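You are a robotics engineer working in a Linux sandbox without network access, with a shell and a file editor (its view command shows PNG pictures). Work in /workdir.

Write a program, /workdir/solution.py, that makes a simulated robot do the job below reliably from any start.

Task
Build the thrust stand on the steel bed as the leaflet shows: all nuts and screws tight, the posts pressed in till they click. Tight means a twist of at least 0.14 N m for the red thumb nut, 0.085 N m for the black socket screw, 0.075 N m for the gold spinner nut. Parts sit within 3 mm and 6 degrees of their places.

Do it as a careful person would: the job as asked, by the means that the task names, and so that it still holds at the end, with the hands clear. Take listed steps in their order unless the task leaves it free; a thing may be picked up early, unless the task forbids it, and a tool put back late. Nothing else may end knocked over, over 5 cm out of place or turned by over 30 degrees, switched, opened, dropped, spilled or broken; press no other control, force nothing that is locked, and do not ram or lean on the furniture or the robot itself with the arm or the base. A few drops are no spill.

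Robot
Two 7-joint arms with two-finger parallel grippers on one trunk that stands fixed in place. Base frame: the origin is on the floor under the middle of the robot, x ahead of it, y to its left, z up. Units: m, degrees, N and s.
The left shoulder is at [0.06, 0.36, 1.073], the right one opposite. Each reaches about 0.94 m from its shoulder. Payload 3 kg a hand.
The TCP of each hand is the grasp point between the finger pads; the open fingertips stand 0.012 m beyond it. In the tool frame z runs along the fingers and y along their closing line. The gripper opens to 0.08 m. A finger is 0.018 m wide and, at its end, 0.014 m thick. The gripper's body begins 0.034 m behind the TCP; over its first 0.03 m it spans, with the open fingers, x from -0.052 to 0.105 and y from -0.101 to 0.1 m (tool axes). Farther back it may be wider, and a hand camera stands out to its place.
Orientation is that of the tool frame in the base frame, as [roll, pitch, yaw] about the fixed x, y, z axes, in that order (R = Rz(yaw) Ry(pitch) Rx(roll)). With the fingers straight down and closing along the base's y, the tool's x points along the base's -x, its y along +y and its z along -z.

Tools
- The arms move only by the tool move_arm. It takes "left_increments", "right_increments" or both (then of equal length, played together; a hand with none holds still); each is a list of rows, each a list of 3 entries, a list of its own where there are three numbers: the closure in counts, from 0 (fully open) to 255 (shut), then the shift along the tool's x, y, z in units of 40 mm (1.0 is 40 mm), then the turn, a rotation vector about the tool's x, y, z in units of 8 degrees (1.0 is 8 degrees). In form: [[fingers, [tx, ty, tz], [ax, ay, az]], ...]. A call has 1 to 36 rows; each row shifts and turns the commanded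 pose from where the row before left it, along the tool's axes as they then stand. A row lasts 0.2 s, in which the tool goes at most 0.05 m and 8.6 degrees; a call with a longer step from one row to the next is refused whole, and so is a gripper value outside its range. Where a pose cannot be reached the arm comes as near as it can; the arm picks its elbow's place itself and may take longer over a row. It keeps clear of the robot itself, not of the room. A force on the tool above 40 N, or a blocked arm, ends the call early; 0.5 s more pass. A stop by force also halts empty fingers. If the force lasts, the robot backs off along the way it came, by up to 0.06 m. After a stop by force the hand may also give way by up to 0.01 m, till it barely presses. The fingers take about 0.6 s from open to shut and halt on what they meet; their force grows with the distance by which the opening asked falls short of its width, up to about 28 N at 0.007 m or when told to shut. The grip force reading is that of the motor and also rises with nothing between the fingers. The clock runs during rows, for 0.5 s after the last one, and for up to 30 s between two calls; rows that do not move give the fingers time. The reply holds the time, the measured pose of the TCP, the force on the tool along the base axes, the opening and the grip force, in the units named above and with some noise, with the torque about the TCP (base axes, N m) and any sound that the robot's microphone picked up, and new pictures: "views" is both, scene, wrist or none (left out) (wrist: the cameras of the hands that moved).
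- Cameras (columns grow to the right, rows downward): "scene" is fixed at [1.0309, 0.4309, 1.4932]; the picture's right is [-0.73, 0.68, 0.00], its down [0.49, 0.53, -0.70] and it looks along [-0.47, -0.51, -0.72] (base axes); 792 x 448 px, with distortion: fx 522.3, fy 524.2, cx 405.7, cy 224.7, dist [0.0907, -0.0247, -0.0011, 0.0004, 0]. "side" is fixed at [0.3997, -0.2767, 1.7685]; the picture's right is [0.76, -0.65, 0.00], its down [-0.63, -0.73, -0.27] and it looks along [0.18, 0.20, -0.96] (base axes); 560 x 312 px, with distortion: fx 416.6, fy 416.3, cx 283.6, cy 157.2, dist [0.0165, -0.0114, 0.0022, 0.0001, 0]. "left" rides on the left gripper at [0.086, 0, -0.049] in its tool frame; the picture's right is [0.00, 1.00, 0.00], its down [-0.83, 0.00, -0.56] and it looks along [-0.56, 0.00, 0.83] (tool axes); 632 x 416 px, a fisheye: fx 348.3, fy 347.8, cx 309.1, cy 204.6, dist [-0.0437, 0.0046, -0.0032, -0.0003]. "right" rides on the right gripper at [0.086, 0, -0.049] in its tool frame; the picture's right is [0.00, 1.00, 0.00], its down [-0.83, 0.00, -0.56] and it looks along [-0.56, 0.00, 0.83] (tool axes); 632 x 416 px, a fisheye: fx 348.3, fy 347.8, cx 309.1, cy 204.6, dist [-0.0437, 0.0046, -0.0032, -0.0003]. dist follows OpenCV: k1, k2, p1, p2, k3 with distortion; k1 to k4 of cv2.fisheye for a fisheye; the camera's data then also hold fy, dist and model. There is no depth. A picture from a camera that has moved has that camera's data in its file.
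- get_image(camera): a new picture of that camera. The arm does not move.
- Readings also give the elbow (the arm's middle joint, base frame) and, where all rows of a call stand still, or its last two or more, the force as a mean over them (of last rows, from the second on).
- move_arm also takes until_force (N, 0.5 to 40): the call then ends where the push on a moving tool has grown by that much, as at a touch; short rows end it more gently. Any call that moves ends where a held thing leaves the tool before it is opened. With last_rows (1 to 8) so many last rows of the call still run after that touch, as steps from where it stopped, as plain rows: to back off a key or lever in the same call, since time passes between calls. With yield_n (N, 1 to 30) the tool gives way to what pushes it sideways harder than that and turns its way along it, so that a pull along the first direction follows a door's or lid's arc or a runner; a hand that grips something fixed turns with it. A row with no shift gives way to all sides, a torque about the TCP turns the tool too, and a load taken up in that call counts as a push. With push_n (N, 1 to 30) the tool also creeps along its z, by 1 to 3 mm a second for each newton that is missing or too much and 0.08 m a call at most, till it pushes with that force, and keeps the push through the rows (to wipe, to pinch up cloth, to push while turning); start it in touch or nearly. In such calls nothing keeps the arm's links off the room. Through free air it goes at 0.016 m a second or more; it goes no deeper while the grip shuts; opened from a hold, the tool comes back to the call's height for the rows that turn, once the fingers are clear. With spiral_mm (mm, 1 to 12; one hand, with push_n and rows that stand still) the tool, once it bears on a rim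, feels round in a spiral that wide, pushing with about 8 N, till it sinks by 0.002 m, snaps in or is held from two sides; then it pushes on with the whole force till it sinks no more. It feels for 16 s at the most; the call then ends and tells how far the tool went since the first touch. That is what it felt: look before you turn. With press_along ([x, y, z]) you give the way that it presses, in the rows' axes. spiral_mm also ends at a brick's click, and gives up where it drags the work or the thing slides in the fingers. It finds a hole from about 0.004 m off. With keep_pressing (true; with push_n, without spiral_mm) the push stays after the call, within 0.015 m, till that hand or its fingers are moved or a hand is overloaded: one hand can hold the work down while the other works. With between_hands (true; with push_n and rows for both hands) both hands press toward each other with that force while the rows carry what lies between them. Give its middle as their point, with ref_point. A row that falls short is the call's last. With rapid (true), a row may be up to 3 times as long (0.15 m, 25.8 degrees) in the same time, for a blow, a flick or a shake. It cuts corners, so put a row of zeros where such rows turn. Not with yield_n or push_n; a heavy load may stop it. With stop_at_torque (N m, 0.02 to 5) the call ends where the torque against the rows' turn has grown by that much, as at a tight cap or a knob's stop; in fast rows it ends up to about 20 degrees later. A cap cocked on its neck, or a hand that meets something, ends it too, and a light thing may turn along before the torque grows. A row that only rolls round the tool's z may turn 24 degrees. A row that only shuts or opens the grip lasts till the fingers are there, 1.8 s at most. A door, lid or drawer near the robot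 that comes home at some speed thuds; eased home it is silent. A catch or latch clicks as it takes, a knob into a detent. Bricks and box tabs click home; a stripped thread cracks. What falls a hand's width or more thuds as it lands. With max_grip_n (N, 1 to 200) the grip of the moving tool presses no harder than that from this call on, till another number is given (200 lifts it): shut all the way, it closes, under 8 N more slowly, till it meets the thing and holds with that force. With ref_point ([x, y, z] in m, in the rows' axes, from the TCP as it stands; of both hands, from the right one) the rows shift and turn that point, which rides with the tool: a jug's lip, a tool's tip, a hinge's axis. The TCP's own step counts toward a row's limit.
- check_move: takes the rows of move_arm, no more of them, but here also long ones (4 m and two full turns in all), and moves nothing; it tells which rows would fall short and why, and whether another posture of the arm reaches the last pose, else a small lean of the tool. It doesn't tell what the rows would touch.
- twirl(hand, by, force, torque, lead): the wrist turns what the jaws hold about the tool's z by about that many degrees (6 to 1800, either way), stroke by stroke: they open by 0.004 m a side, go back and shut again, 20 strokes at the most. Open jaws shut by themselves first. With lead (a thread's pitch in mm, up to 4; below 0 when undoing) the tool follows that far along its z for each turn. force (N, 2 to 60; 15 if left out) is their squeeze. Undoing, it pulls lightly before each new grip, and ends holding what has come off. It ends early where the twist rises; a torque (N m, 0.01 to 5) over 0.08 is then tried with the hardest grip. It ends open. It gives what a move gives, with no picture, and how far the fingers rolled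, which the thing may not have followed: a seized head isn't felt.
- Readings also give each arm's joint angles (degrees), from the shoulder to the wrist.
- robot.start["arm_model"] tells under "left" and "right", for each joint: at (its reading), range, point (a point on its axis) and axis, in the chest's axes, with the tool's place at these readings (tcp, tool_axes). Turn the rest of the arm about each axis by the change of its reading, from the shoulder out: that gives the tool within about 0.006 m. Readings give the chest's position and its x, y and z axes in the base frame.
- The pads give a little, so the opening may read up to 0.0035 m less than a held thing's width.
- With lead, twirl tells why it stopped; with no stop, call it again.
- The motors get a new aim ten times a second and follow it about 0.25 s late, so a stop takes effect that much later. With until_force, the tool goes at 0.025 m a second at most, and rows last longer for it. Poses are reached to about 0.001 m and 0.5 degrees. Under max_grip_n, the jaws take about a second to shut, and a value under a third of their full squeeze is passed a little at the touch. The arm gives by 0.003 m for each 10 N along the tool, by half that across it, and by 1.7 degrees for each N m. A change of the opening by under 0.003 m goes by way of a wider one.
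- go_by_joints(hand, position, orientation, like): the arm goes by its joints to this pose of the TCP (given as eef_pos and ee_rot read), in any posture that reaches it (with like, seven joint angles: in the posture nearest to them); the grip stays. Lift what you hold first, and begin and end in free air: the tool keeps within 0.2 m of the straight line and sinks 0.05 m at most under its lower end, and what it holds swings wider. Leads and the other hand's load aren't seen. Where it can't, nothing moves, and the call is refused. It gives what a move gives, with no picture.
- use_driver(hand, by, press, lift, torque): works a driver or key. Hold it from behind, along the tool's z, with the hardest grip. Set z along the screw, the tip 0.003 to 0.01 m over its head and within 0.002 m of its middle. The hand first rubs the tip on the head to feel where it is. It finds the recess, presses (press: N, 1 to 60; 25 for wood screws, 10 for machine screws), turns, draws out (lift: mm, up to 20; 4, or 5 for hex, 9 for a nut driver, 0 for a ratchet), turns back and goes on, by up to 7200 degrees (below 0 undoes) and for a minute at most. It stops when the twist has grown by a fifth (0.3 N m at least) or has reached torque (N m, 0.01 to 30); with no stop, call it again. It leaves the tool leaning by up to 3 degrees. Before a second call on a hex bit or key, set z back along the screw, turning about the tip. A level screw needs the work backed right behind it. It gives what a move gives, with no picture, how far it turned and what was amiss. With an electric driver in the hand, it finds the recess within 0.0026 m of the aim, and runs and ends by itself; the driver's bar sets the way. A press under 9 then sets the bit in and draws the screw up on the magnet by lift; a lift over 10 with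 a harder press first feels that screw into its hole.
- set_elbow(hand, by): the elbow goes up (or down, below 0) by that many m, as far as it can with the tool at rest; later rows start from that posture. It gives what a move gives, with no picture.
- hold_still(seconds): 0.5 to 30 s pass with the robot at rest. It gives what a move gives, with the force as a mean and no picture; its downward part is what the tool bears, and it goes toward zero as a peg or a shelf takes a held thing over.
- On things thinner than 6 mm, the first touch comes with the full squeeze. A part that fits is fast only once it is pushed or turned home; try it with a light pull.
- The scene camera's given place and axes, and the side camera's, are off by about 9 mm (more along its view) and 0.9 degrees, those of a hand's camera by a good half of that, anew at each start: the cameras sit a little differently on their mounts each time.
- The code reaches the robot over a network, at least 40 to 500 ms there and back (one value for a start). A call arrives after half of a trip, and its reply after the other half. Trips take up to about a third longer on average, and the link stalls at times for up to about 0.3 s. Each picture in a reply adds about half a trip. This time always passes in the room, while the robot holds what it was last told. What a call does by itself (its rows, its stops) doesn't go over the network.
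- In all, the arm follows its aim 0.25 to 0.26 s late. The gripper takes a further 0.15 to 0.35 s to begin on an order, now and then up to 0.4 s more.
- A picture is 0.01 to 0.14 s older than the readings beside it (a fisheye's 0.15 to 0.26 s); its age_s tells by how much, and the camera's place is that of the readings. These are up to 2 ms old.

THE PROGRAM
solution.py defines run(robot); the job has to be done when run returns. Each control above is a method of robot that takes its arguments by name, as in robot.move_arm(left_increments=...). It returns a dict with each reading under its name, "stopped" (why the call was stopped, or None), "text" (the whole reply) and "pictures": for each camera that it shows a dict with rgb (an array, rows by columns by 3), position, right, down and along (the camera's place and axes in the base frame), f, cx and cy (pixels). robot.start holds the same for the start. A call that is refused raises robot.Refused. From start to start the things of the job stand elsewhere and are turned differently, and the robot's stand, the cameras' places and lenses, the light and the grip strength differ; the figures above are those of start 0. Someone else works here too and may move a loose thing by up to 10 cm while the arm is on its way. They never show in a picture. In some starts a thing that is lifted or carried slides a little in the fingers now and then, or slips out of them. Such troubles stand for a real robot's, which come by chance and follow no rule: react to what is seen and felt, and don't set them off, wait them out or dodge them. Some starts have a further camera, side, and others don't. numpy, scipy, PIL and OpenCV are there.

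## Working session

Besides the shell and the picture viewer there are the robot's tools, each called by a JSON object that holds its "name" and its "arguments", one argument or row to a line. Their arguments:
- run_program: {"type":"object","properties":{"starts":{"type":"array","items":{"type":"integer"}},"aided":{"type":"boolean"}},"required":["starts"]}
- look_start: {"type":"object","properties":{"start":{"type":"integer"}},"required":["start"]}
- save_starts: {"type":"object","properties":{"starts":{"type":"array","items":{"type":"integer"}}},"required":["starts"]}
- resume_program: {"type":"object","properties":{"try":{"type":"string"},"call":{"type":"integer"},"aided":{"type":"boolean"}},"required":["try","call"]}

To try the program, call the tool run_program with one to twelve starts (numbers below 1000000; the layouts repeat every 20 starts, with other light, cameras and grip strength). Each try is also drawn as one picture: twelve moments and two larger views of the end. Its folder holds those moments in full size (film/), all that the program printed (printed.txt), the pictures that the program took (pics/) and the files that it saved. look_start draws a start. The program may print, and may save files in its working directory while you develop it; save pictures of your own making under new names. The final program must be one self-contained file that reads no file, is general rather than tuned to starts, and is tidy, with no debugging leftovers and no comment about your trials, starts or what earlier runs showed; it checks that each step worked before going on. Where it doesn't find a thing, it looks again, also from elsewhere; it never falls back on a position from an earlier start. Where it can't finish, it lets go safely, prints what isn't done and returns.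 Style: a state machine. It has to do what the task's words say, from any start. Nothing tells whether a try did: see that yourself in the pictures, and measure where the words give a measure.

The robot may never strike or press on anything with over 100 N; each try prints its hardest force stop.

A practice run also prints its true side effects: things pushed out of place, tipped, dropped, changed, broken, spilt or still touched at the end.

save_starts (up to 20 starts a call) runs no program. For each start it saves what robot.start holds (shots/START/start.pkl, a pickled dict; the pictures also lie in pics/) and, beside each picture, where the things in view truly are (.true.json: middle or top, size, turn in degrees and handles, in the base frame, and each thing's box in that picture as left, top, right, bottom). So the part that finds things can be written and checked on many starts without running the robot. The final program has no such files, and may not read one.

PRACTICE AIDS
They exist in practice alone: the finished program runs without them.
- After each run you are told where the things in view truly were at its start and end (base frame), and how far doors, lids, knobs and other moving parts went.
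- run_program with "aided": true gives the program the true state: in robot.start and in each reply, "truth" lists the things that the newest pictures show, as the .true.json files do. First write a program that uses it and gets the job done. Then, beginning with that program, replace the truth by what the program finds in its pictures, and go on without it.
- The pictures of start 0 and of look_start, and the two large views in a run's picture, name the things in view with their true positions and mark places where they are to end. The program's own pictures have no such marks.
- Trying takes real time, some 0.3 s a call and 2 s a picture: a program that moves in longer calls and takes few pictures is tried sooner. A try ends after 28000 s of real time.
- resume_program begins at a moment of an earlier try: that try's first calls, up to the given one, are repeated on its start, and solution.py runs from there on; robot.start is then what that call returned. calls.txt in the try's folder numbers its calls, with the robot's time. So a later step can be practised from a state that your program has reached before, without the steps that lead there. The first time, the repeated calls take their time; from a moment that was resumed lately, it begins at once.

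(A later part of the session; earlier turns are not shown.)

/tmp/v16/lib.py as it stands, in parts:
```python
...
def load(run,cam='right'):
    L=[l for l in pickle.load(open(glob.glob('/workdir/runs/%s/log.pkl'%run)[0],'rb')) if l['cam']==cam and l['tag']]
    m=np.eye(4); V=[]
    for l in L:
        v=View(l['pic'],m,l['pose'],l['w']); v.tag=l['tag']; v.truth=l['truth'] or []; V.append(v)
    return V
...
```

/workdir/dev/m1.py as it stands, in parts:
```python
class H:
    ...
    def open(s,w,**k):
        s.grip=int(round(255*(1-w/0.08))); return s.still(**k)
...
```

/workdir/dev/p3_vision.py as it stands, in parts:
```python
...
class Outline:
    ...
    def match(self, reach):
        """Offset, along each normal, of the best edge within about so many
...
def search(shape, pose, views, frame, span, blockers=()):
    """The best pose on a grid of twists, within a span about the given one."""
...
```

View /workdir/v/a.png

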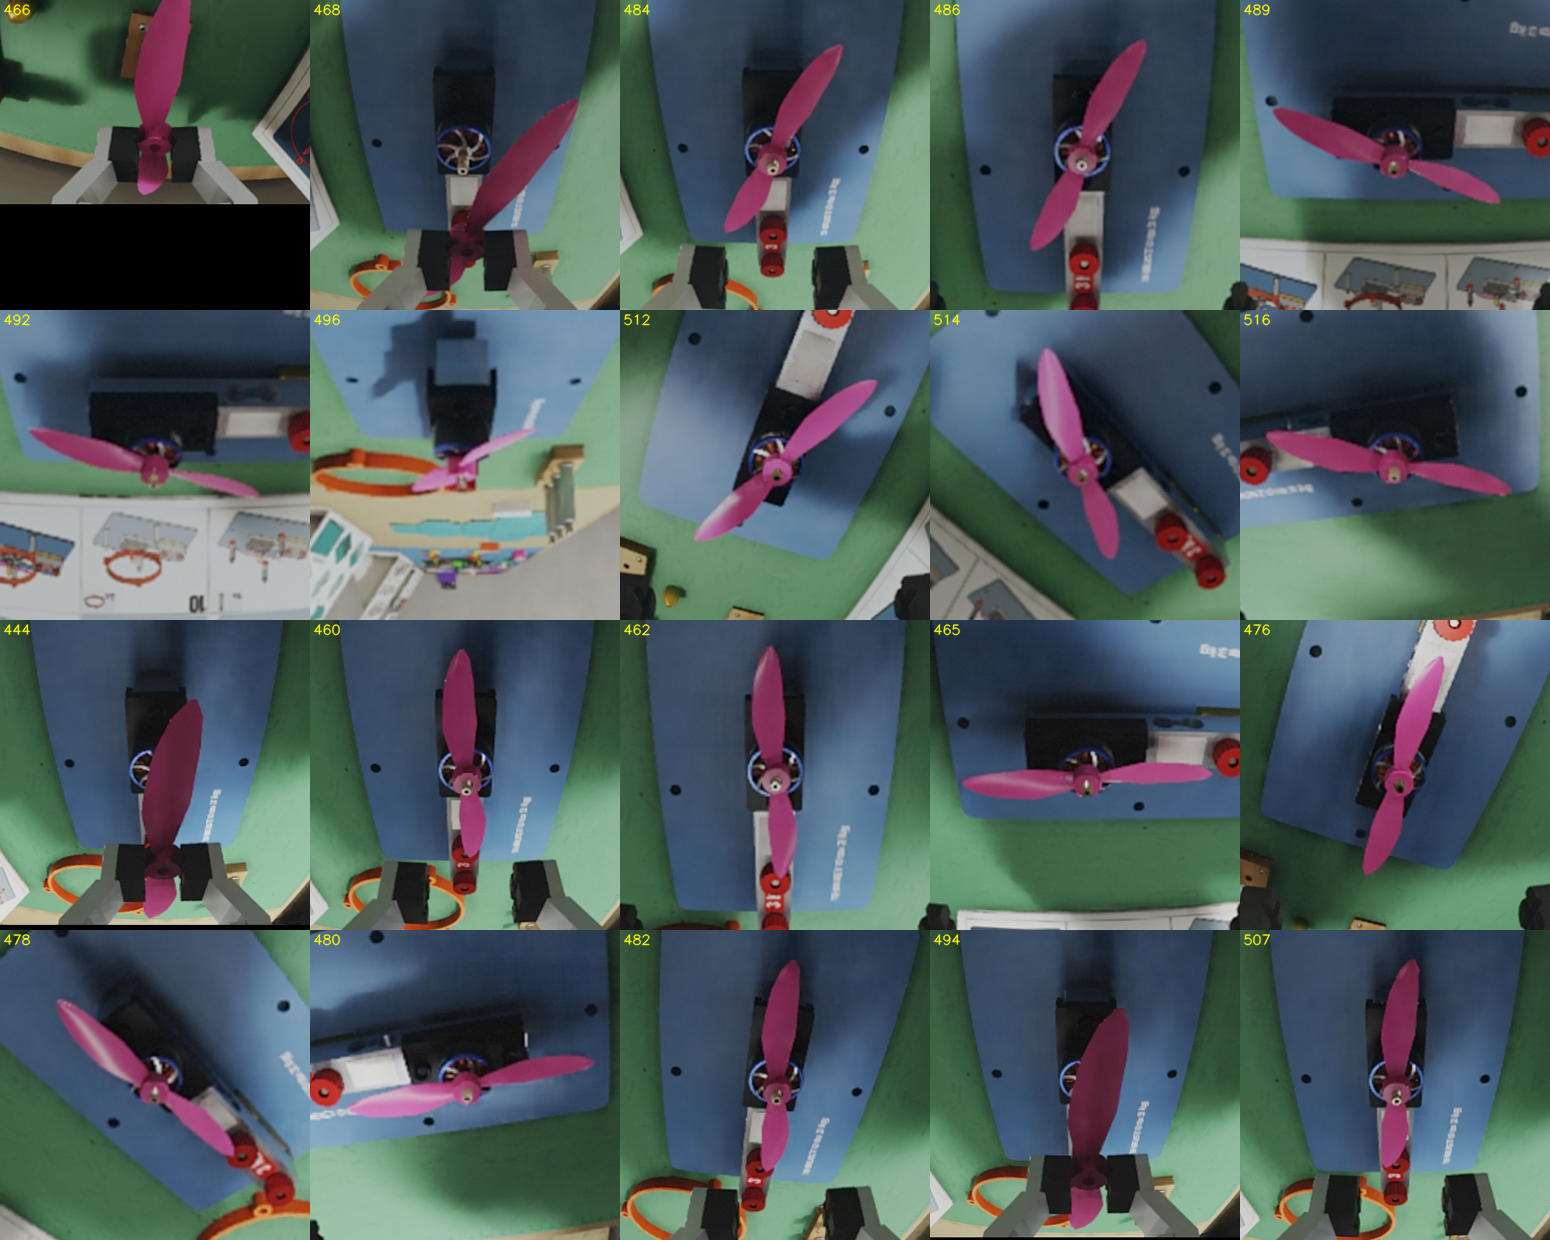

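```bash
cd /workdir/runs; cat > /tmp/a.py <<'EOF'
import re,glob,collections
print('slides')
for d in sorted(glob.glob('01[3-9]_*')+glob.glob('020_*')):
    try: L=open(d+'/out.txt').read().splitlines()
    except: continue
    for l in L:
        m=re.search(r'#(\d+) in hand ([\d.]+) moved\(([-\d.]+),([-\d.]+),([-\d.]+)\) turned ([\d.]+) (.*)',l)
        if m and (abs(float(m[5]))>2.5 or float(m[6])>5) and float(m[2])>0.3: print(d,m[1],m[2],m[3],m[4],m[5],'t',m[6],m[7])
# touch at end of set-in
C=collections.Counter()
for d in sorted(glob.glob('015_*')+glob.glob('020_*')+glob.glob('019_*')):
    L=open(d+'/out.txt').read().splitlines(); G=open(d+'/log.txt').read().splitlines(); G={int(g.split()[0][1:]):g for g in G if g[0]=='#'}
    S=[(int(m[1]),m[2],m[3]) for l in L for m in [re.match(r'#(\d+) t\d+ cpu\d+ (\w+) (.*) sb',l)] if m]
    for (a,s,p),(b,s2,_) in zip(S,S[1:]):
        if s=='SET_IN' and s2=='CHECK':
            lows=[G[n] for n in range(a+1,b+1) if 'until_force' in G[n]]
            C[p,'STOP' in lows[-1], any('spiral' in G[n] for n in range(a+1,b+1))]+=1
for k in sorted(C): print(k,C[k])
EOF
python3 /tmp/a.py
```

```text
slides
014_start13 468 0.67 0.4 0.1 -4.4 t 0.8 motor err(-0.1,-0.5,-0.8) yaw-0.2 truelean0
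014_start13 769 0.74 -0.2 -1.4 -9.4 t 1.5 post err(0.4,1.3,-0.8) yaw0.0 truelean0
014_start17 332 0.71 1.0 0.0 1.2 t 7.5 screw err(0.2,0.5,-0.6) yaw0.0 truelean86
014_start4 541 0.48 -2.8 2.5 -21.8 t 6.0 post err(-1.1,0.6,12.5) yaw0.0 truelean2
014_start4 544 0.69 4.0 -2.9 -15.1 t 6.7 post err(2.3,-0.7,-2.0) yaw0.0 truelean8
015_start12 535 0.61 -0.4 0.3 -4.5 t 1.8 guard ring err(1.0,-0.0,-1.5) yaw-1.4 truelean2
015_start19 111 0.81 0.1 -0.5 -3.0 t 0.3 thumb err(-0.3,-0.8,-0.5) yaw0.0 truelean1
015_start37 446 0.40 -0.0 0.1 0.6 t 6.5 spinner err(0.5,-0.1,0.2) yaw0.0 truelean0
018_start21 305 0.67 -0.8 0.2 0.2 t 6.1 screw err(-1.4,0.3,0.1) yaw0.0 truelean0
018_start29 139 0.75 -0.1 -0.1 -16.5 t 0.2 cell err(0.5,0.1,-1.5) yaw0.4 truelean0
018_start57 197 0.55 -0.0 0.3 -5.4 t 0.6 motor err(0.4,0.5,-0.0) yaw0.2 truelean0
019_start61 520 0.52 1.1 -1.6 -3.1 t 2.2 driver err(1.7,-1.7,-3.5) yaw-1.2 truelean90
019_start62 495 0.59 1.0 -0.2 1.2 t 6.1 spinner err(1.2,0.2,0.9) yaw0.0 truelean0
019_start62 640 0.38 2.0 1.4 3.6 t 3.3 post err(4.7,2.6,13.3) yaw0.0 truelean124
019_start64 212 0.61 -0.0 0.2 -4.5 t 0.8 motor err(0.7,0.5,-0.4) yaw0.3 truelean0
019_start68 461 0.66 -0.1 0.0 3.5 t 1.6 propeller err(-0.2,-0.0,0.0) yaw-0.2 truelean1
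019_start68 527 0.60 -1.1 0.1 0.8 t 12.3 spinner err(-1.3,-0.2,0.4) yaw0.0 truelean0
019_start68 529 0.56 -0.7 0.5 -1.4 t 13.0 spinner err(-2.2,1.1,-1.2) yaw0.0 truelean12
020_start58 199 0.34 0.0 0.0 -9.8 t 0.1 cell err(0.2,-0.3,-10.0) yaw-30.5 truelean90
020_start58 278 0.78 -0.9 1.2 -0.4 t 5.6 thumb err(-0.2,0.5,-1.2) yaw0.0 truelean1
020_start70 396 0.48 1.1 -0.1 1.3 t 5.8 spinner err(0.8,-0.2,1.0) yaw0.0 truelean0
020_start77 646 0.76 0.1 -0.2 -8.6 t 0.3 guard ring err(0.4,0.7,-0.8) yaw-0.3 truelean0
020_start78 494 0.44 -0.3 0.4 0.6 t 5.6 spinner err(-0.8,1.0,-0.5) yaw0.0 truelean1
('driver', False, False) 2
('driver', True, False) 29
('driver', True, True) 1
('guard ring', False, False) 17
('load cell', False, False) 1
('load cell', True, False) 24
('load cell', True, True) 5
('motor', False, False) 4
('motor', True, False) 17
('motor', True, True) 4
('post', False, False) 18
('post', True, False) 18
('post', True, True) 18
('propeller', True, False) 13
('propeller', True, True) 6
('screw', False, False) 6
('screw', True, False) 36
('spacer', False, False) 7
('spacer', True, False) 24
('spacer', True, True) 2
('spinner nut', False, False) 2
('spinner nut', True, False) 17
('thumb nut', False, False) 13
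('thumb nut', True, False) 35
('thumb nut', True, True) 11
```

```bash
cd /workdir/dev; cat > t85.py <<'EOF'
import re,glob,pickle,numpy as np
for d in sorted(glob.glob('/workdir/runs/015_*')+glob.glob('/workdir/runs/020_*')+glob.glob('/workdir/runs/018_*')):
    L=open(d+'/out.txt').read().splitlines(); out=[]
    bed=None; tag=''
    f=open(d+'/pics.pk','rb'); R=[]
    while True:
        try: x=pickle.load(f)
        except Exception: break
        T=dict((n,p) for n,p in x['things'] if p is not None)
        if 'bed' in T and 'load cell' in T and T['load cell'][2,3]>0.755:
            rel=np.linalg.inv(T['bed'])@T['load cell']; s='(%.1f,%.1f y%.1f)'%(rel[0,3]*1e3,rel[1,3]*1e3,np.degrees(np.arctan2(rel[1,0],rel[0,0])))
            if not R or R[-1][1]!=s: R.append((x['tag'],s))
    print(d[-12:],*['%s%s'%(t[:9],s) for t,s in R[1:4]])
EOF
python3 t85.py; python3 - <<'EOF'
import pickle
f=open('/workdir/runs/020_start75/pics.pk','rb')
for i in range(60): x=pickle.load(f)
print(x['truth'][0])
EOF
```

```text
15_start1001 grip thum(0.2,0.0 y0.1) grip moto(1.0,0.2 y0.1)
/015_start12 grip thum(-0.2,-0.0 y0.1) grip moto(-0.1,-0.4 y0.1)
/015_start14
/015_start15 grip thum(-0.2,0.1 y0.0) grip moto(-0.0,0.3 y0.1)
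/015_start16 grip thum(-0.2,-0.0 y-0.0) grip moto(0.6,0.5 y0.1)
/015_start19 grip thum(-0.7,-0.1 y0.2) grip moto(-0.4,0.7 y0.2)
/015_start20 grip thum(-0.3,-0.0 y-0.2) grip moto(-0.2,0.1 y0.0)
/015_start25 grip thum(0.3,0.5 y0.3) grip moto(0.3,0.9 y0.3)
/015_start30 grip thum(0.3,-0.2 y-0.3) grip moto(0.8,-0.4 y-0.3)
/015_start37 grip thum(0.0,0.1 y0.1) grip moto(0.1,0.5 y0.2)
s/015_start7 grip thum(-0.3,0.2 y0.0) grip moto(-0.1,0.6 y0.2)
s/015_start8 grip thum(0.1,-0.1 y-0.1) grip moto(0.4,-0.1 y-0.2)
/018_start21 grip thum(-0.2,-0.1 y-0.0) grip moto(0.1,0.1 y-0.1)
/018_start22 grip thum(-0.5,0.3 y0.1) grip moto(-0.1,0.5 y0.1)
/018_start23 locate lo(15.2,-53.3 y1.6) locate lo(15.2,-53.4 y1.5) locate lo(15.3,-53.3 y1.5)
/018_start29 grip thum(-0.0,-0.4 y-0.4) grip moto(-0.3,-0.4 y-0.4)
/018_start33 grip thum(-0.3,-0.1 y-0.1) grip moto(0.1,0.1 y-0.1)
/018_start34 grip thum(-0.4,0.0 y-0.1) grip moto(0.0,-0.5 y-0.2)
/018_start36 grip thum(0.1,0.4 y0.3) grip moto(-0.3,0.7 y0.2)
/018_start38 locate lo(18.6,-25.3 y-0.1) locate lo(18.7,-25.2 y-0.0) locate lo(18.7,-25.5 y-0.0)
/018_start40 locate lo(-0.3,-23.8 y3.5) locate lo(-0.3,-23.7 y3.4) locate lo(-0.3,-23.8 y3.5)
/018_start45 grip thum(-0.2,0.2 y0.1) grip moto(-0.5,0.6 y0.2)
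/018_start50 grip thum(0.0,-0.1 y-0.2)
/018_start57 grip thum(-0.2,-0.1 y-0.1) grip moto(0.0,0.3 y-0.1)
/020_start58 locate lo(-232.9,89.2 y151.5) locate lo(-241.7,59.4 y-61.6) check loa(-0.0,0.0 y0.0)
/020_start63 grip thum(0.3,-0.9 y-0.6)
/020_start66 grip load(-5.0,0.5 y0.4) check loa(0.0,-0.0 y0.0) grip thum(0.4,-0.1 y-0.1)
/020_start70 grip thum(-0.1,0.2 y0.2) grip moto(0.3,0.1 y0.1)
/020_start72 grip thum(0.1,0.5 y0.5) grip moto(0.6,0.9 y0.6)
/020_start75 grip thum(0.2,-0.2 y-0.1) grip moto(0.7,0.2 y0.1)
/020_start77 grip thum(0.5,-0.3 y-0.3) grip moto(0.6,-0.7 y-0.3)
/020_start78 grip thum(0.3,1.6 y1.3) grip moto(0.5,2.7 y1.4)
/020_start79 grip thum(-0.4,0.4 y0.3) grip moto(-0.5,0.7 y0.4)
/020_start81 grip thum(-0.5,-0.3 y-0.2) grip moto(-0.2,-0.6 y-0.2)
/020_start82 grip thum(0.0,0.2 y0.2) grip moto(0.6,0.7 y0.2)
/020_start83 grip thum(0.1,0.0 y0.0) grip moto(0.3,0.4 y0.1)
{'name': 'brass spacer block', 'centre': [0.637, -0.069, 0.756], 'size': [0.071, 0.024, 0.012], 'yaw': -89.0, 'tilt': 0, 'foot_top_z': [0.75, 0.762]}
```

```bash
cd /workdir/dev; wc -l p*.py; cat p3_vision.py
```

```text
    88 p1_geometry.py
   296 p2_shapes.py
   406 p3_vision.py
   236 p4_arm.py
   194 p5_bench.py
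   311 p6_plan.py
   904 p7_job.py
    21 pl.py
  2456 total


# --------------------------------------------------------------------------
# Pictures
# --------------------------------------------------------------------------

def ramp(value, low, high):
    return np.clip((value - low) / (high - low), 0, 1)


def likeness(paint, rgb):
    """How well colours (0 to 255) agree with a paint, from 0 to 1."""
    colours = np.asarray(rgb, np.float32).reshape(-1, 1, 3)
    hue, saturation, value = cv2.cvtColor(colours, cv2.COLOR_RGB2HSV).reshape(-1, 3).T

    colourful = saturation * value / (value + 8)

    def tinted(middle, width, least):
        near = ramp(np.abs(wrap(hue - middle)), width + 8, width)
        return near * ramp(colourful, least - 0.12, least)

    agreement = {
        "black": lambda: ramp(value, 65, 38) * ramp(colourful, 0.42, 0.26),
        "silver": lambda: ramp(colourful, 0.35, 0.2) * ramp(value, 14, 30),
        "white": lambda: ramp(colourful, 0.3, 0.2) * ramp(value, 35, 65),
        "red": lambda: tinted(1, 7, 0.5),
        "rose": lambda: tinted(1, 10, 0.26),
        "orange": lambda: tinted(16, 12, 0.55),
        "wood": lambda: tinted(33, 12, 0.35),
        "brass": lambda: tinted(58, 22, 0.45) * ramp(saturation + hue / 150, 0.82, 0.94),
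        "green": lambda: tinted(132, 30, 0.26),
        "steel": lambda: tinted(212, 18, 0.35),
        "blue": lambda: tinted(222, 14, 0.62),
        "pink": lambda: tinted(332, 18, 0.45),
    }[paint]()
    return agreement.reshape(np.shape(rgb)[:-1])


def contrast(step, mean):
    """A colour step relative to the colour about it, with brightness played
    down so that shadows count for little."""
    size = np.linalg.norm(mean, axis=-1, keepdims=True) + 1e-6
    shade = (step * mean).sum(-1, keepdims=True) * mean / size ** 2
    return (step - 0.6 * shade) / (size + 34)


def saturate(strength):
    return strength ** 4 / (strength ** 4 + 0.04 ** 4)


def edge_field(image):
    """Edges as complex numbers: size from 0 to 1, angle twice that of the normal."""
    mean = cv2.GaussianBlur(image, (0, 0), 2.0)
    across = contrast(cv2.Sobel(image, -1, 1, 0, scale=0.25), mean)
    down = contrast(cv2.Sobel(image, -1, 0, 1, scale=0.25), mean)
    field = ((across + 1j * down) ** 2).sum(-1)
    return (field / (np.abs(field) + 0.05 ** 2)).astype(np.complex64)


class View:
    """A picture of a hand's fisheye camera. The mount, shared by all views of
    that camera, tells how the camera really sits relative to its given pose."""

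    def __init__(self, picture, mount, tool, opening):
        self.focus = np.array([picture["f"], picture["fy"]])
        self.middle = np.array([picture["cx"], picture["cy"]])
        self.rgb = np.asarray(picture["rgb"], np.float32)
        self.rgb = np.maximum(self.rgb - 0.88 * self._haze(), 0)
        self.lens = np.append(np.array(picture["dist"], float)[::-1], 1.0)
        self.given = shift(*picture["position"])
        axes = np.array([picture["right"], picture["down"], picture["along"]]).T
        self.given[:3, :3] = Rotation.from_matrix(axes).as_matrix()
        self.mount, self.tool = mount, tool
        self.fingers = fingers(opening)

    def _haze(self):
        """The grey that the lens lays over the whole picture, read from its darkest spots."""
        pixels = np.moveaxis(np.indices(self.rgb.shape[1::-1]), 0, -1).swapaxes(0, 1)
        smooth = cv2.GaussianBlur(self.rgb, (0, 0), 1.5)
        return np.float32(np.percentile(smooth[self.holds(pixels)].min(-1), 0.3))

    @property
    def pose(self):
        return self.given @ self.mount

    def project(self, points):
        pose = self.pose
        seen = (points - pose[:3, 3]) @ pose[:3, :3]
        off_axis = np.hypot(seen[..., 0], seen[..., 1]) + 1e-12
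        angle = np.arctan2(off_axis, seen[..., 2])
        bent = angle * np.polyval(self.lens, np.minimum(angle, 1.3) ** 2)
        return seen[..., :2] * (bent / off_axis)[..., None] * self.focus + self.middle

    def holds(self, pixels, border=4):
        inside = (pixels > border) & (pixels < np.array(self.rgb.shape[1::-1]) - 1 - border)
        return inside.all(-1) & (np.linalg.norm((pixels - self.middle) / self.focus, axis=-1) < 1.0)

    def colours(self, pixels):
        return sample(self.rgb, pixels)

    def clear_of_fingers(self, pixels):
        clear = np.ones(self.rgb.shape[:2], np.float32)
        for corners in apply(self.tool, self.fingers.corners).reshape(-1, 8, 3):
            cv2.fillConvexPoly(clear, cv2.convexHull(self.project(corners).astype(np.int32)), 0)
        return sample(cv2.erode(clear, np.ones((15, 15))), pixels)

    def sees(self, points, blockers):
        """Which points are in the picture, and hidden neither by the fingers
        nor by the blockers, which are (shape, pose) pairs."""
        seen = self.holds(self.project(points))
        eye = self.pose[:3, 3]
        for shape, pose in [(self.fingers, self.tool)] + list(blockers):
            back = inverse(pose)
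            local, local_eye = apply(back, points), apply(back, eye)
            miss = np.cross(unit(local - local_eye), shape.centre - local_eye)
            near = np.flatnonzero(seen & (np.linalg.norm(miss, axis=1) < shape.radius))
            if len(near):
                seen[near] = ~shape.shades(local[near], local_eye)
        return seen


def sample(image, pixels):
    return cv2.remap(image, pixels.astype(np.float32), None, cv2.INTER_LINEAR,
                     borderMode=cv2.BORDER_REPLICATE)


# --------------------------------------------------------------------------
# Fitting a shape to pictures
# --------------------------------------------------------------------------

def twist_pose(twist):
    pose = shift(*twist[:3])
    pose[:3, :3] = Rotation.from_rotvec(twist[3:]).as_matrix()
    return pose


def pose_twist(pose):
    return np.append(pose[:3, 3], Rotation.from_matrix(pose[:3, :3]).as_rotvec())


def spread(x=0.0, y=0.0, z=0.0, roll=0.0, pitch=0.0, yaw=0.0):
    """Uncertainty of a pose, from millimetres and degrees."""
    return np.append(np.array([x, y, z]) * MM, np.radians([roll, pitch, yaw])) + 1e-7


class Outline:
    """The edge points of a shape that a view shows."""

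    def __init__(self, shape, pose, view, blockers=(), marks_only=False):
        to_eye = unit(apply(inverse(pose), view.pose[:3, 3]) - shape.points)
        facing = (shape.faces * to_eye[:, None]).sum(-1)
        rim = facing[:, 0] * facing[:, 1] < 0
        crease = shape.sharp & (facing.min(1) > 0.15)
        chosen = np.flatnonzero(crease & shape.marked if marks_only else rim | crease)
        chosen = chosen[view.sees(apply(pose, shape.points[chosen]), [(shape, pose), *blockers])]
        self.view = view
        self.local, self.along = shape.points[chosen], shape.along[chosen]
        self.weights = np.where(rim | shape.marked, 1.0, 0.4)[chosen]
        self.place(pose)

    def place(self, pose):
        self.points = apply(pose, self.local)
        self.pixels = self.view.project(self.points)
        nudged = self.view.project(self.points[:, None] + 1e-5 * np.eye(3))
        self.slopes = (nudged - self.pixels[:, None]) / 1e-5
        self.tangents = unit(((self.along @ pose[:3, :3].T)[..., None] * self.slopes).sum(1))
        self.normals = self.tangents[:, ::-1] * [1, -1]

    def motion(self, frame):
        """Pixel motion (points, 6, 2) for a small twist of the shape in a frame."""
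        slopes = self.slopes.swapaxes(1, 2)
        turning = np.cross((self.points - frame[:3, 3])[:, None], slopes)
        return np.concatenate([slopes @ frame[:3, :3], turning @ frame[:3, :3]], -1).swapaxes(1, 2)

    def match(self, reach):
        """Offset, along each normal, of the best edge within about so many
        pixels, and how clear that edge is."""
        steps = np.arange(-2 * reach - 1.5, 2 * reach + 1.51, 0.5)
        line = self.pixels[:, None] + steps[:, None] * self.normals[:, None]
        image = self.view.rgb
        colours = sum(sample(image, line + side * self.tangents[:, None]) for side in (-1, 0, 1)) / 3
        strength = np.linalg.norm(contrast(colours[:, 4:] - colours[:, :-4],
                                           colours.mean(1, keepdims=True)), axis=-1)
        before, here, after = strength[:, :-2], strength[:, 1:-1], strength[:, 2:]
        peak = (here >= before) & (here > after)
        offsets = steps[3:-3] + 0.25 * (before - after) / np.minimum(before + after - 2 * here, -1e-9)
        merit = np.where(peak, np.sqrt(here) * saturate(here) * np.exp(-0.5 * (offsets / reach) ** 2), 0)
        best = np.arange(len(merit)), merit.argmax(1)
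        return np.where(peak[best], offsets[best], 0), np.where(peak[best], saturate(here[best]), 0)


def outlines(shape, pose, views, blockers, marks_only=False):
    found = [Outline(shape, pose, view, blockers, marks_only) for view in views]
    return [outline for outline in found if len(outline.points) >= 8]


def search(shape, pose, views, frame, span, blockers=()):
    """The best pose on a grid of twists, within a span about the given one."""
    lines = outlines(shape, pose, views, blockers)
    if not lines:
        return pose
    motions = [line.motion(frame) for line in lines]
    pixels = span * np.linalg.norm(np.vstack(motions), axis=-1).mean(0)
    for stride in np.arange(1.5, 12, 0.25):
        halves = np.round(pixels / stride).astype(int)
        if np.prod(2 * halves + 1) < 6000:
            break
    axes = [np.linspace(-1, 1, 2 * half + 1) * width * (half > 0) for half, width in zip(halves, span)]
    twists = np.stack(np.meshgrid(*axes, indexing="ij"), -1).reshape(-1, 6)
    total, count = np.zeros(len(twists)), 0
    for line, motion in zip(lines, motions):
        field = edge_field(line.view.rgb)
        field = cv2.GaussianBlur(np.dstack([field.real, field.imag]), (0, 0), stride / 2)
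        few = slice(None, None, len(motion) // 120 + 1)
        found = sample(field, line.pixels[few, None] + twists @ motion[few])
        angles = 2 * np.arctan2(line.normals[few, 1], line.normals[few, 0])
        wanted = np.stack([np.cos(angles), np.sin(angles)], -1)[:, None]
        total += line.weights[few] @ np.maximum((found * wanted).sum(-1), 0)
        count += line.weights[few].sum()
    best = twists[np.argmax(total / count * (1 - 0.08 * ((twists / span) ** 2).sum(1)))]
    return frame @ twist_pose(best) @ inverse(frame) @ pose


def refine(shape, pose, views, frame, doubt, blockers=(), reaches=(3, 2, 1.5, 1, 1),
           marks_only=False, mount_doubt=None):
    """Moves the pose, and with mount_doubt also the views' mount, till the
    shape's edges lie on those in the pictures."""
    mount = views[0].mount
    stiffness = np.append(doubt, spread() if mount_doubt is None else mount_doubt) ** -2.0
    twist, start = np.zeros(6), inverse(frame) @ pose
    for index, reach in enumerate(reaches):
        if index % 3 == 0:
            lines = outlines(shape, pose, views, blockers, marks_only)
        if not lines:
            break
        rows, offsets, weights = [], [], []
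        for line in lines:
            line.place(pose)
            offset, clearness = line.match(reach)
            motion = np.hstack([line.motion(frame @ shift(*twist[:3])), -line.motion(line.view.pose)])
            rows.append((motion * line.normals[:, None]).sum(-1))
            offsets.append(offset)
            weights.append(clearness * line.weights)
        rows, offsets, weights = np.vstack(rows), np.hstack(offsets), np.hstack(weights)
        drift = np.append(twist, 0 * twist if mount_doubt is None else pose_twist(mount))
        step = np.zeros(12)
        for _ in range(4):
            trust = 0.5 * weights / (1 + ((offsets - rows @ step) / (0.5 * reach)) ** 2) ** 2
            step = np.linalg.solve(rows.T * trust @ rows + np.diag(stiffness),
                                   rows.T @ (trust * offsets) - stiffness * drift)
        twist += step[:6]
        pose = frame @ twist_pose(twist) @ start
        if mount_doubt is not None:
            mount[:] = mount @ twist_pose(step[6:])
    return pose


def agreement(shape, pose, views, blockers=()):
    """The share of the shape's edges, and of its worst paint, that the views bear out."""
    hits, edges, painted = 0.0, 0.0, {}
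    for line in outlines(shape, pose, views, blockers):
        offsets, clearness = line.match(1.0)
        hits += line.weights @ (clearness * np.exp(-0.5 * (offsets / 0.9) ** 2))
        edges += line.weights.sum()
        to_eye = unit(apply(inverse(pose), line.view.pose[:3, 3]) - shape.skin)
        chosen = np.flatnonzero(((shape.skin_normals * to_eye).sum(1) > 0.3) & (shape.paints != ""))
        chosen = chosen[line.view.sees(apply(pose, shape.skin[chosen]), [(shape, pose), *blockers])]
        for paint in set(shape.paints[chosen]):
            pixels = line.view.project(apply(pose, shape.skin[chosen[shape.paints[chosen] == paint]]))
            painted.setdefault(paint, []).extend(likeness(paint, line.view.colours(pixels[None])[0]))
    shares = [np.mean(painted[paint]) if len(painted.get(paint, ())) >= 6 else 0.4
              for paint in set(shape.paints) - {""}]
    return hits / max(edges, 12), float(min(shares, default=1.0))


def share_in_sight(shape, pose, views, blockers):
    """How much of the shape's outline the blockers leave to be seen."""
    seen, whole = (sum(len(line.points) for line in outlines(shape, pose, views, others))
                   for others in (blockers, ()))
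    return seen / max(whole, 1)


def nearest_views(point, views, count=3):
    showing = [view for view in views if view.sees(point[None], ())[0]]
    return sorted(showing, key=lambda view: np.linalg.norm(view.pose[:3, 3] - point))[:count]


# --------------------------------------------------------------------------
# Searching the bench
# --------------------------------------------------------------------------

class TopView:
    """Several views laid over each other in one level plane; rows run along y."""

    def __init__(self, views, area, height, step):
        self.step = step
        self.xs, self.ys = (np.arange(low, high, step) for low, high in area)
        grid = np.stack(np.broadcast_arrays(self.xs[None], self.ys[:, None], height), -1)
        self.layers, self.weights = [], []
        for view in views:
            pixels = view.project(grid)
            rise = max(view.pose[2, 3] - height, 20 * MM)
            sharpness = (rise / np.linalg.norm(grid - view.pose[:3, 3], axis=-1)) ** 6 / rise ** 2
            smooth = cv2.GaussianBlur(view.rgb, (0, 0), 0.35 * step * view.focus[0] / rise)
            self.layers.append(sample(smooth, pixels))
            self.weights.append(sharpness * view.holds(pixels) * view.clear_of_fingers(pixels))
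        self.weights = (self.weights / (np.sum(self.weights, 0) + 1e-3)).astype(np.float32)

    def blend(self, measure):
        return sum(weight * measure(layer) for layer, weight in zip(self.layers, self.weights))

    def paint(self, name):
        return self.blend(lambda layer: likeness(name, layer)).astype(np.float32)


def likely_spots(shape, rest, level, yaws, views, area, count):
    """Poses (the rest pose, shifted and turned) that make the shape's outline at
    a level, and its main paint, agree best with the views."""
    step = float(np.clip(shape.radius / 28, 1.5 * MM, 5 * MM))
    margin = shape.radius + 15 * MM
    top = TopView(views, [(low - margin, high + margin) for low, high in area], level, step)
    above = apply(inverse(rest), [0, 0, 10.0])
    facing = shape.faces @ unit(above)
    points, skin = apply(rest, shape.points), apply(rest, shape.skin)
    shown = ((facing.max(1) > 0.01) & (shape.sharp | (facing.min(1) <= 0.01))
             & (np.abs(points[:, 2] - level) < 9 * MM) & ~shape.shades(shape.points, above))
    if not shown.any():
        return []
    names, counts = np.unique(shape.paints[shape.paints != ""], return_counts=True)
    paint = names[counts.argmax()] if len(names) else None
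    painted = (shape.paints == paint) & (np.abs(skin[:, 2] - level) < 25 * MM) & ~shape.shades(shape.skin, above)
    edges = cv2.GaussianBlur(top.blend(edge_field).view(np.float32).reshape(len(top.ys), -1, 2), (0, 0), 0.7)
    maps = [edges[..., 0], edges[..., 1]] + ([top.paint(paint)] if painted.any() else [])
    half = int(np.linalg.norm(skin[:, :2], axis=1).max() / step) + 6

    def stamp(spots, values, yaw):
        kernel = np.zeros((2 * half + 1, 2 * half + 1), np.float32)
        columns, rows = (np.round(apply(turn("z", yaw), spots)[:, :2] / step).astype(int) + half).T
        np.add.at(kernel, (rows, columns), values)
        return kernel

    best, best_yaw = np.full(maps[0].shape, -1.0), np.zeros(maps[0].shape)
    for yaw in yaws:
        along = shape.along[shown] @ (turn("z", yaw) @ rest)[:2, :3].T
        wanted = -(along[:, 0] + 1j * along[:, 1]) ** 2 / shown.sum()
        kernels = [stamp(points[shown], wanted.real, yaw), stamp(points[shown], wanted.imag, yaw)]
        inside, whole = stamp(skin[painted], 1, yaw) > 0, np.uint8(stamp(skin, 1, yaw) > 0)
        around = cv2.dilate(whole, np.ones((9, 9))) - cv2.dilate(whole, np.ones((5, 5)))
        kernels.append(np.float32(0.5 * inside / max(inside.sum(), 1) - 0.4 * around / around.sum()))
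        response = sum(cv2.filter2D(image, -1, kernel, borderType=cv2.BORDER_CONSTANT)
                       for image, kernel in zip(maps, kernels))
        best_yaw[response > best] = yaw
        best = np.maximum(best, response)
    within_x, within_y = ((low <= line) & (line <= high) for line, (low, high) in zip((top.xs, top.ys), area))
    rows, columns = np.nonzero((best >= cv2.dilate(best, np.ones((9, 9)))) & within_x & within_y[:, None])
    order = np.argsort(-best[rows, columns])[:count]
    return [flat(top.xs[column], top.ys[row], 0, best_yaw[row, column]) @ rest
            for row, column in zip(rows[order], columns[order])]


def upright_frame(shape, pose):
    return shift(*apply(pose, shape.centre))


def merit(shape, pose, views, blockers=()):
    edges, paint = agreement(shape, pose, views, blockers)
    return edges * (0.4 + 0.6 * min(1.0, paint / 0.5))


def settle_on(kind, pose, views, blockers, span_mm):
    """Fits a thing that lies at a known height near the given pose; gives its merit and pose."""
    shape = kind.shape
    turns = kind.period > 0 or 30 < lean_of(pose) < 150
    span_degrees = min(12.0, math.degrees(span_mm * MM / shape.radius)) * turns
    pose = search(shape, pose, views, upright_frame(shape, pose),
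                  spread(span_mm, span_mm, yaw=span_degrees), blockers)
    pose = refine(shape, pose, views, upright_frame(shape, pose), spread(3, 3, yaw=5 * turns), blockers)
    return merit(shape, pose, views, blockers), pose


def fit_within(shape, pose, views, blockers, pivot, span, doubt):
    """Searches and refines a pose, turning the shape about a point of its own."""
    pose = search(shape, pose, views, shift(*apply(pose, pivot)), span, blockers)
    pose = refine(shape, pose, views, shift(*apply(pose, pivot)), doubt, blockers)
    return merit(shape, pose, views, blockers), pose


def fit_in_fingers(shape, pose, view, contact):
    """Fits a held thing, which may have slid down or swung between the pads."""
    line = view.tool[:3, 1]
    frame = shift(*apply(view.tool, contact))
    frame[:3, :3] = np.stack([unit(np.cross(line, UP)), line, unit(UP - line[2] * line)], 1)
    steady = refine(shape, pose, [view], frame, spread(0.5, 0.3, 0.7, 0.3, 0.7, 0.5))
    swung = search(shape, pose, [view], frame, spread(1.5, 0, 1.5, yaw=6))
    swung = refine(shape, swung, [view], frame, spread(1, 0.3, 1, 0.3, 1, 3))
    fits = [(merit(shape, steady, [view]) + 0.06, steady), (merit(shape, swung, [view]) - 0.05, swung)]
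    for slide in (0, 7, 14, 21):
        slid = frame @ shift(z=-slide * MM) @ inverse(frame) @ pose
        slid = search(shape, slid, [view], frame, spread(2.5, 0, 4, 0, min(12, 0.25 / shape.radius)))
        slid = refine(shape, slid, [view], frame, spread(1, 0.3, 2, 0.3, 3, 0.5))
        fits.append((merit(shape, slid, [view]) - 0.002 * slide, slid))
    return best_of(fits)


def best_of(fits):
    return max(fits, key=lambda fit: fit[0], default=(0.0, None))
```

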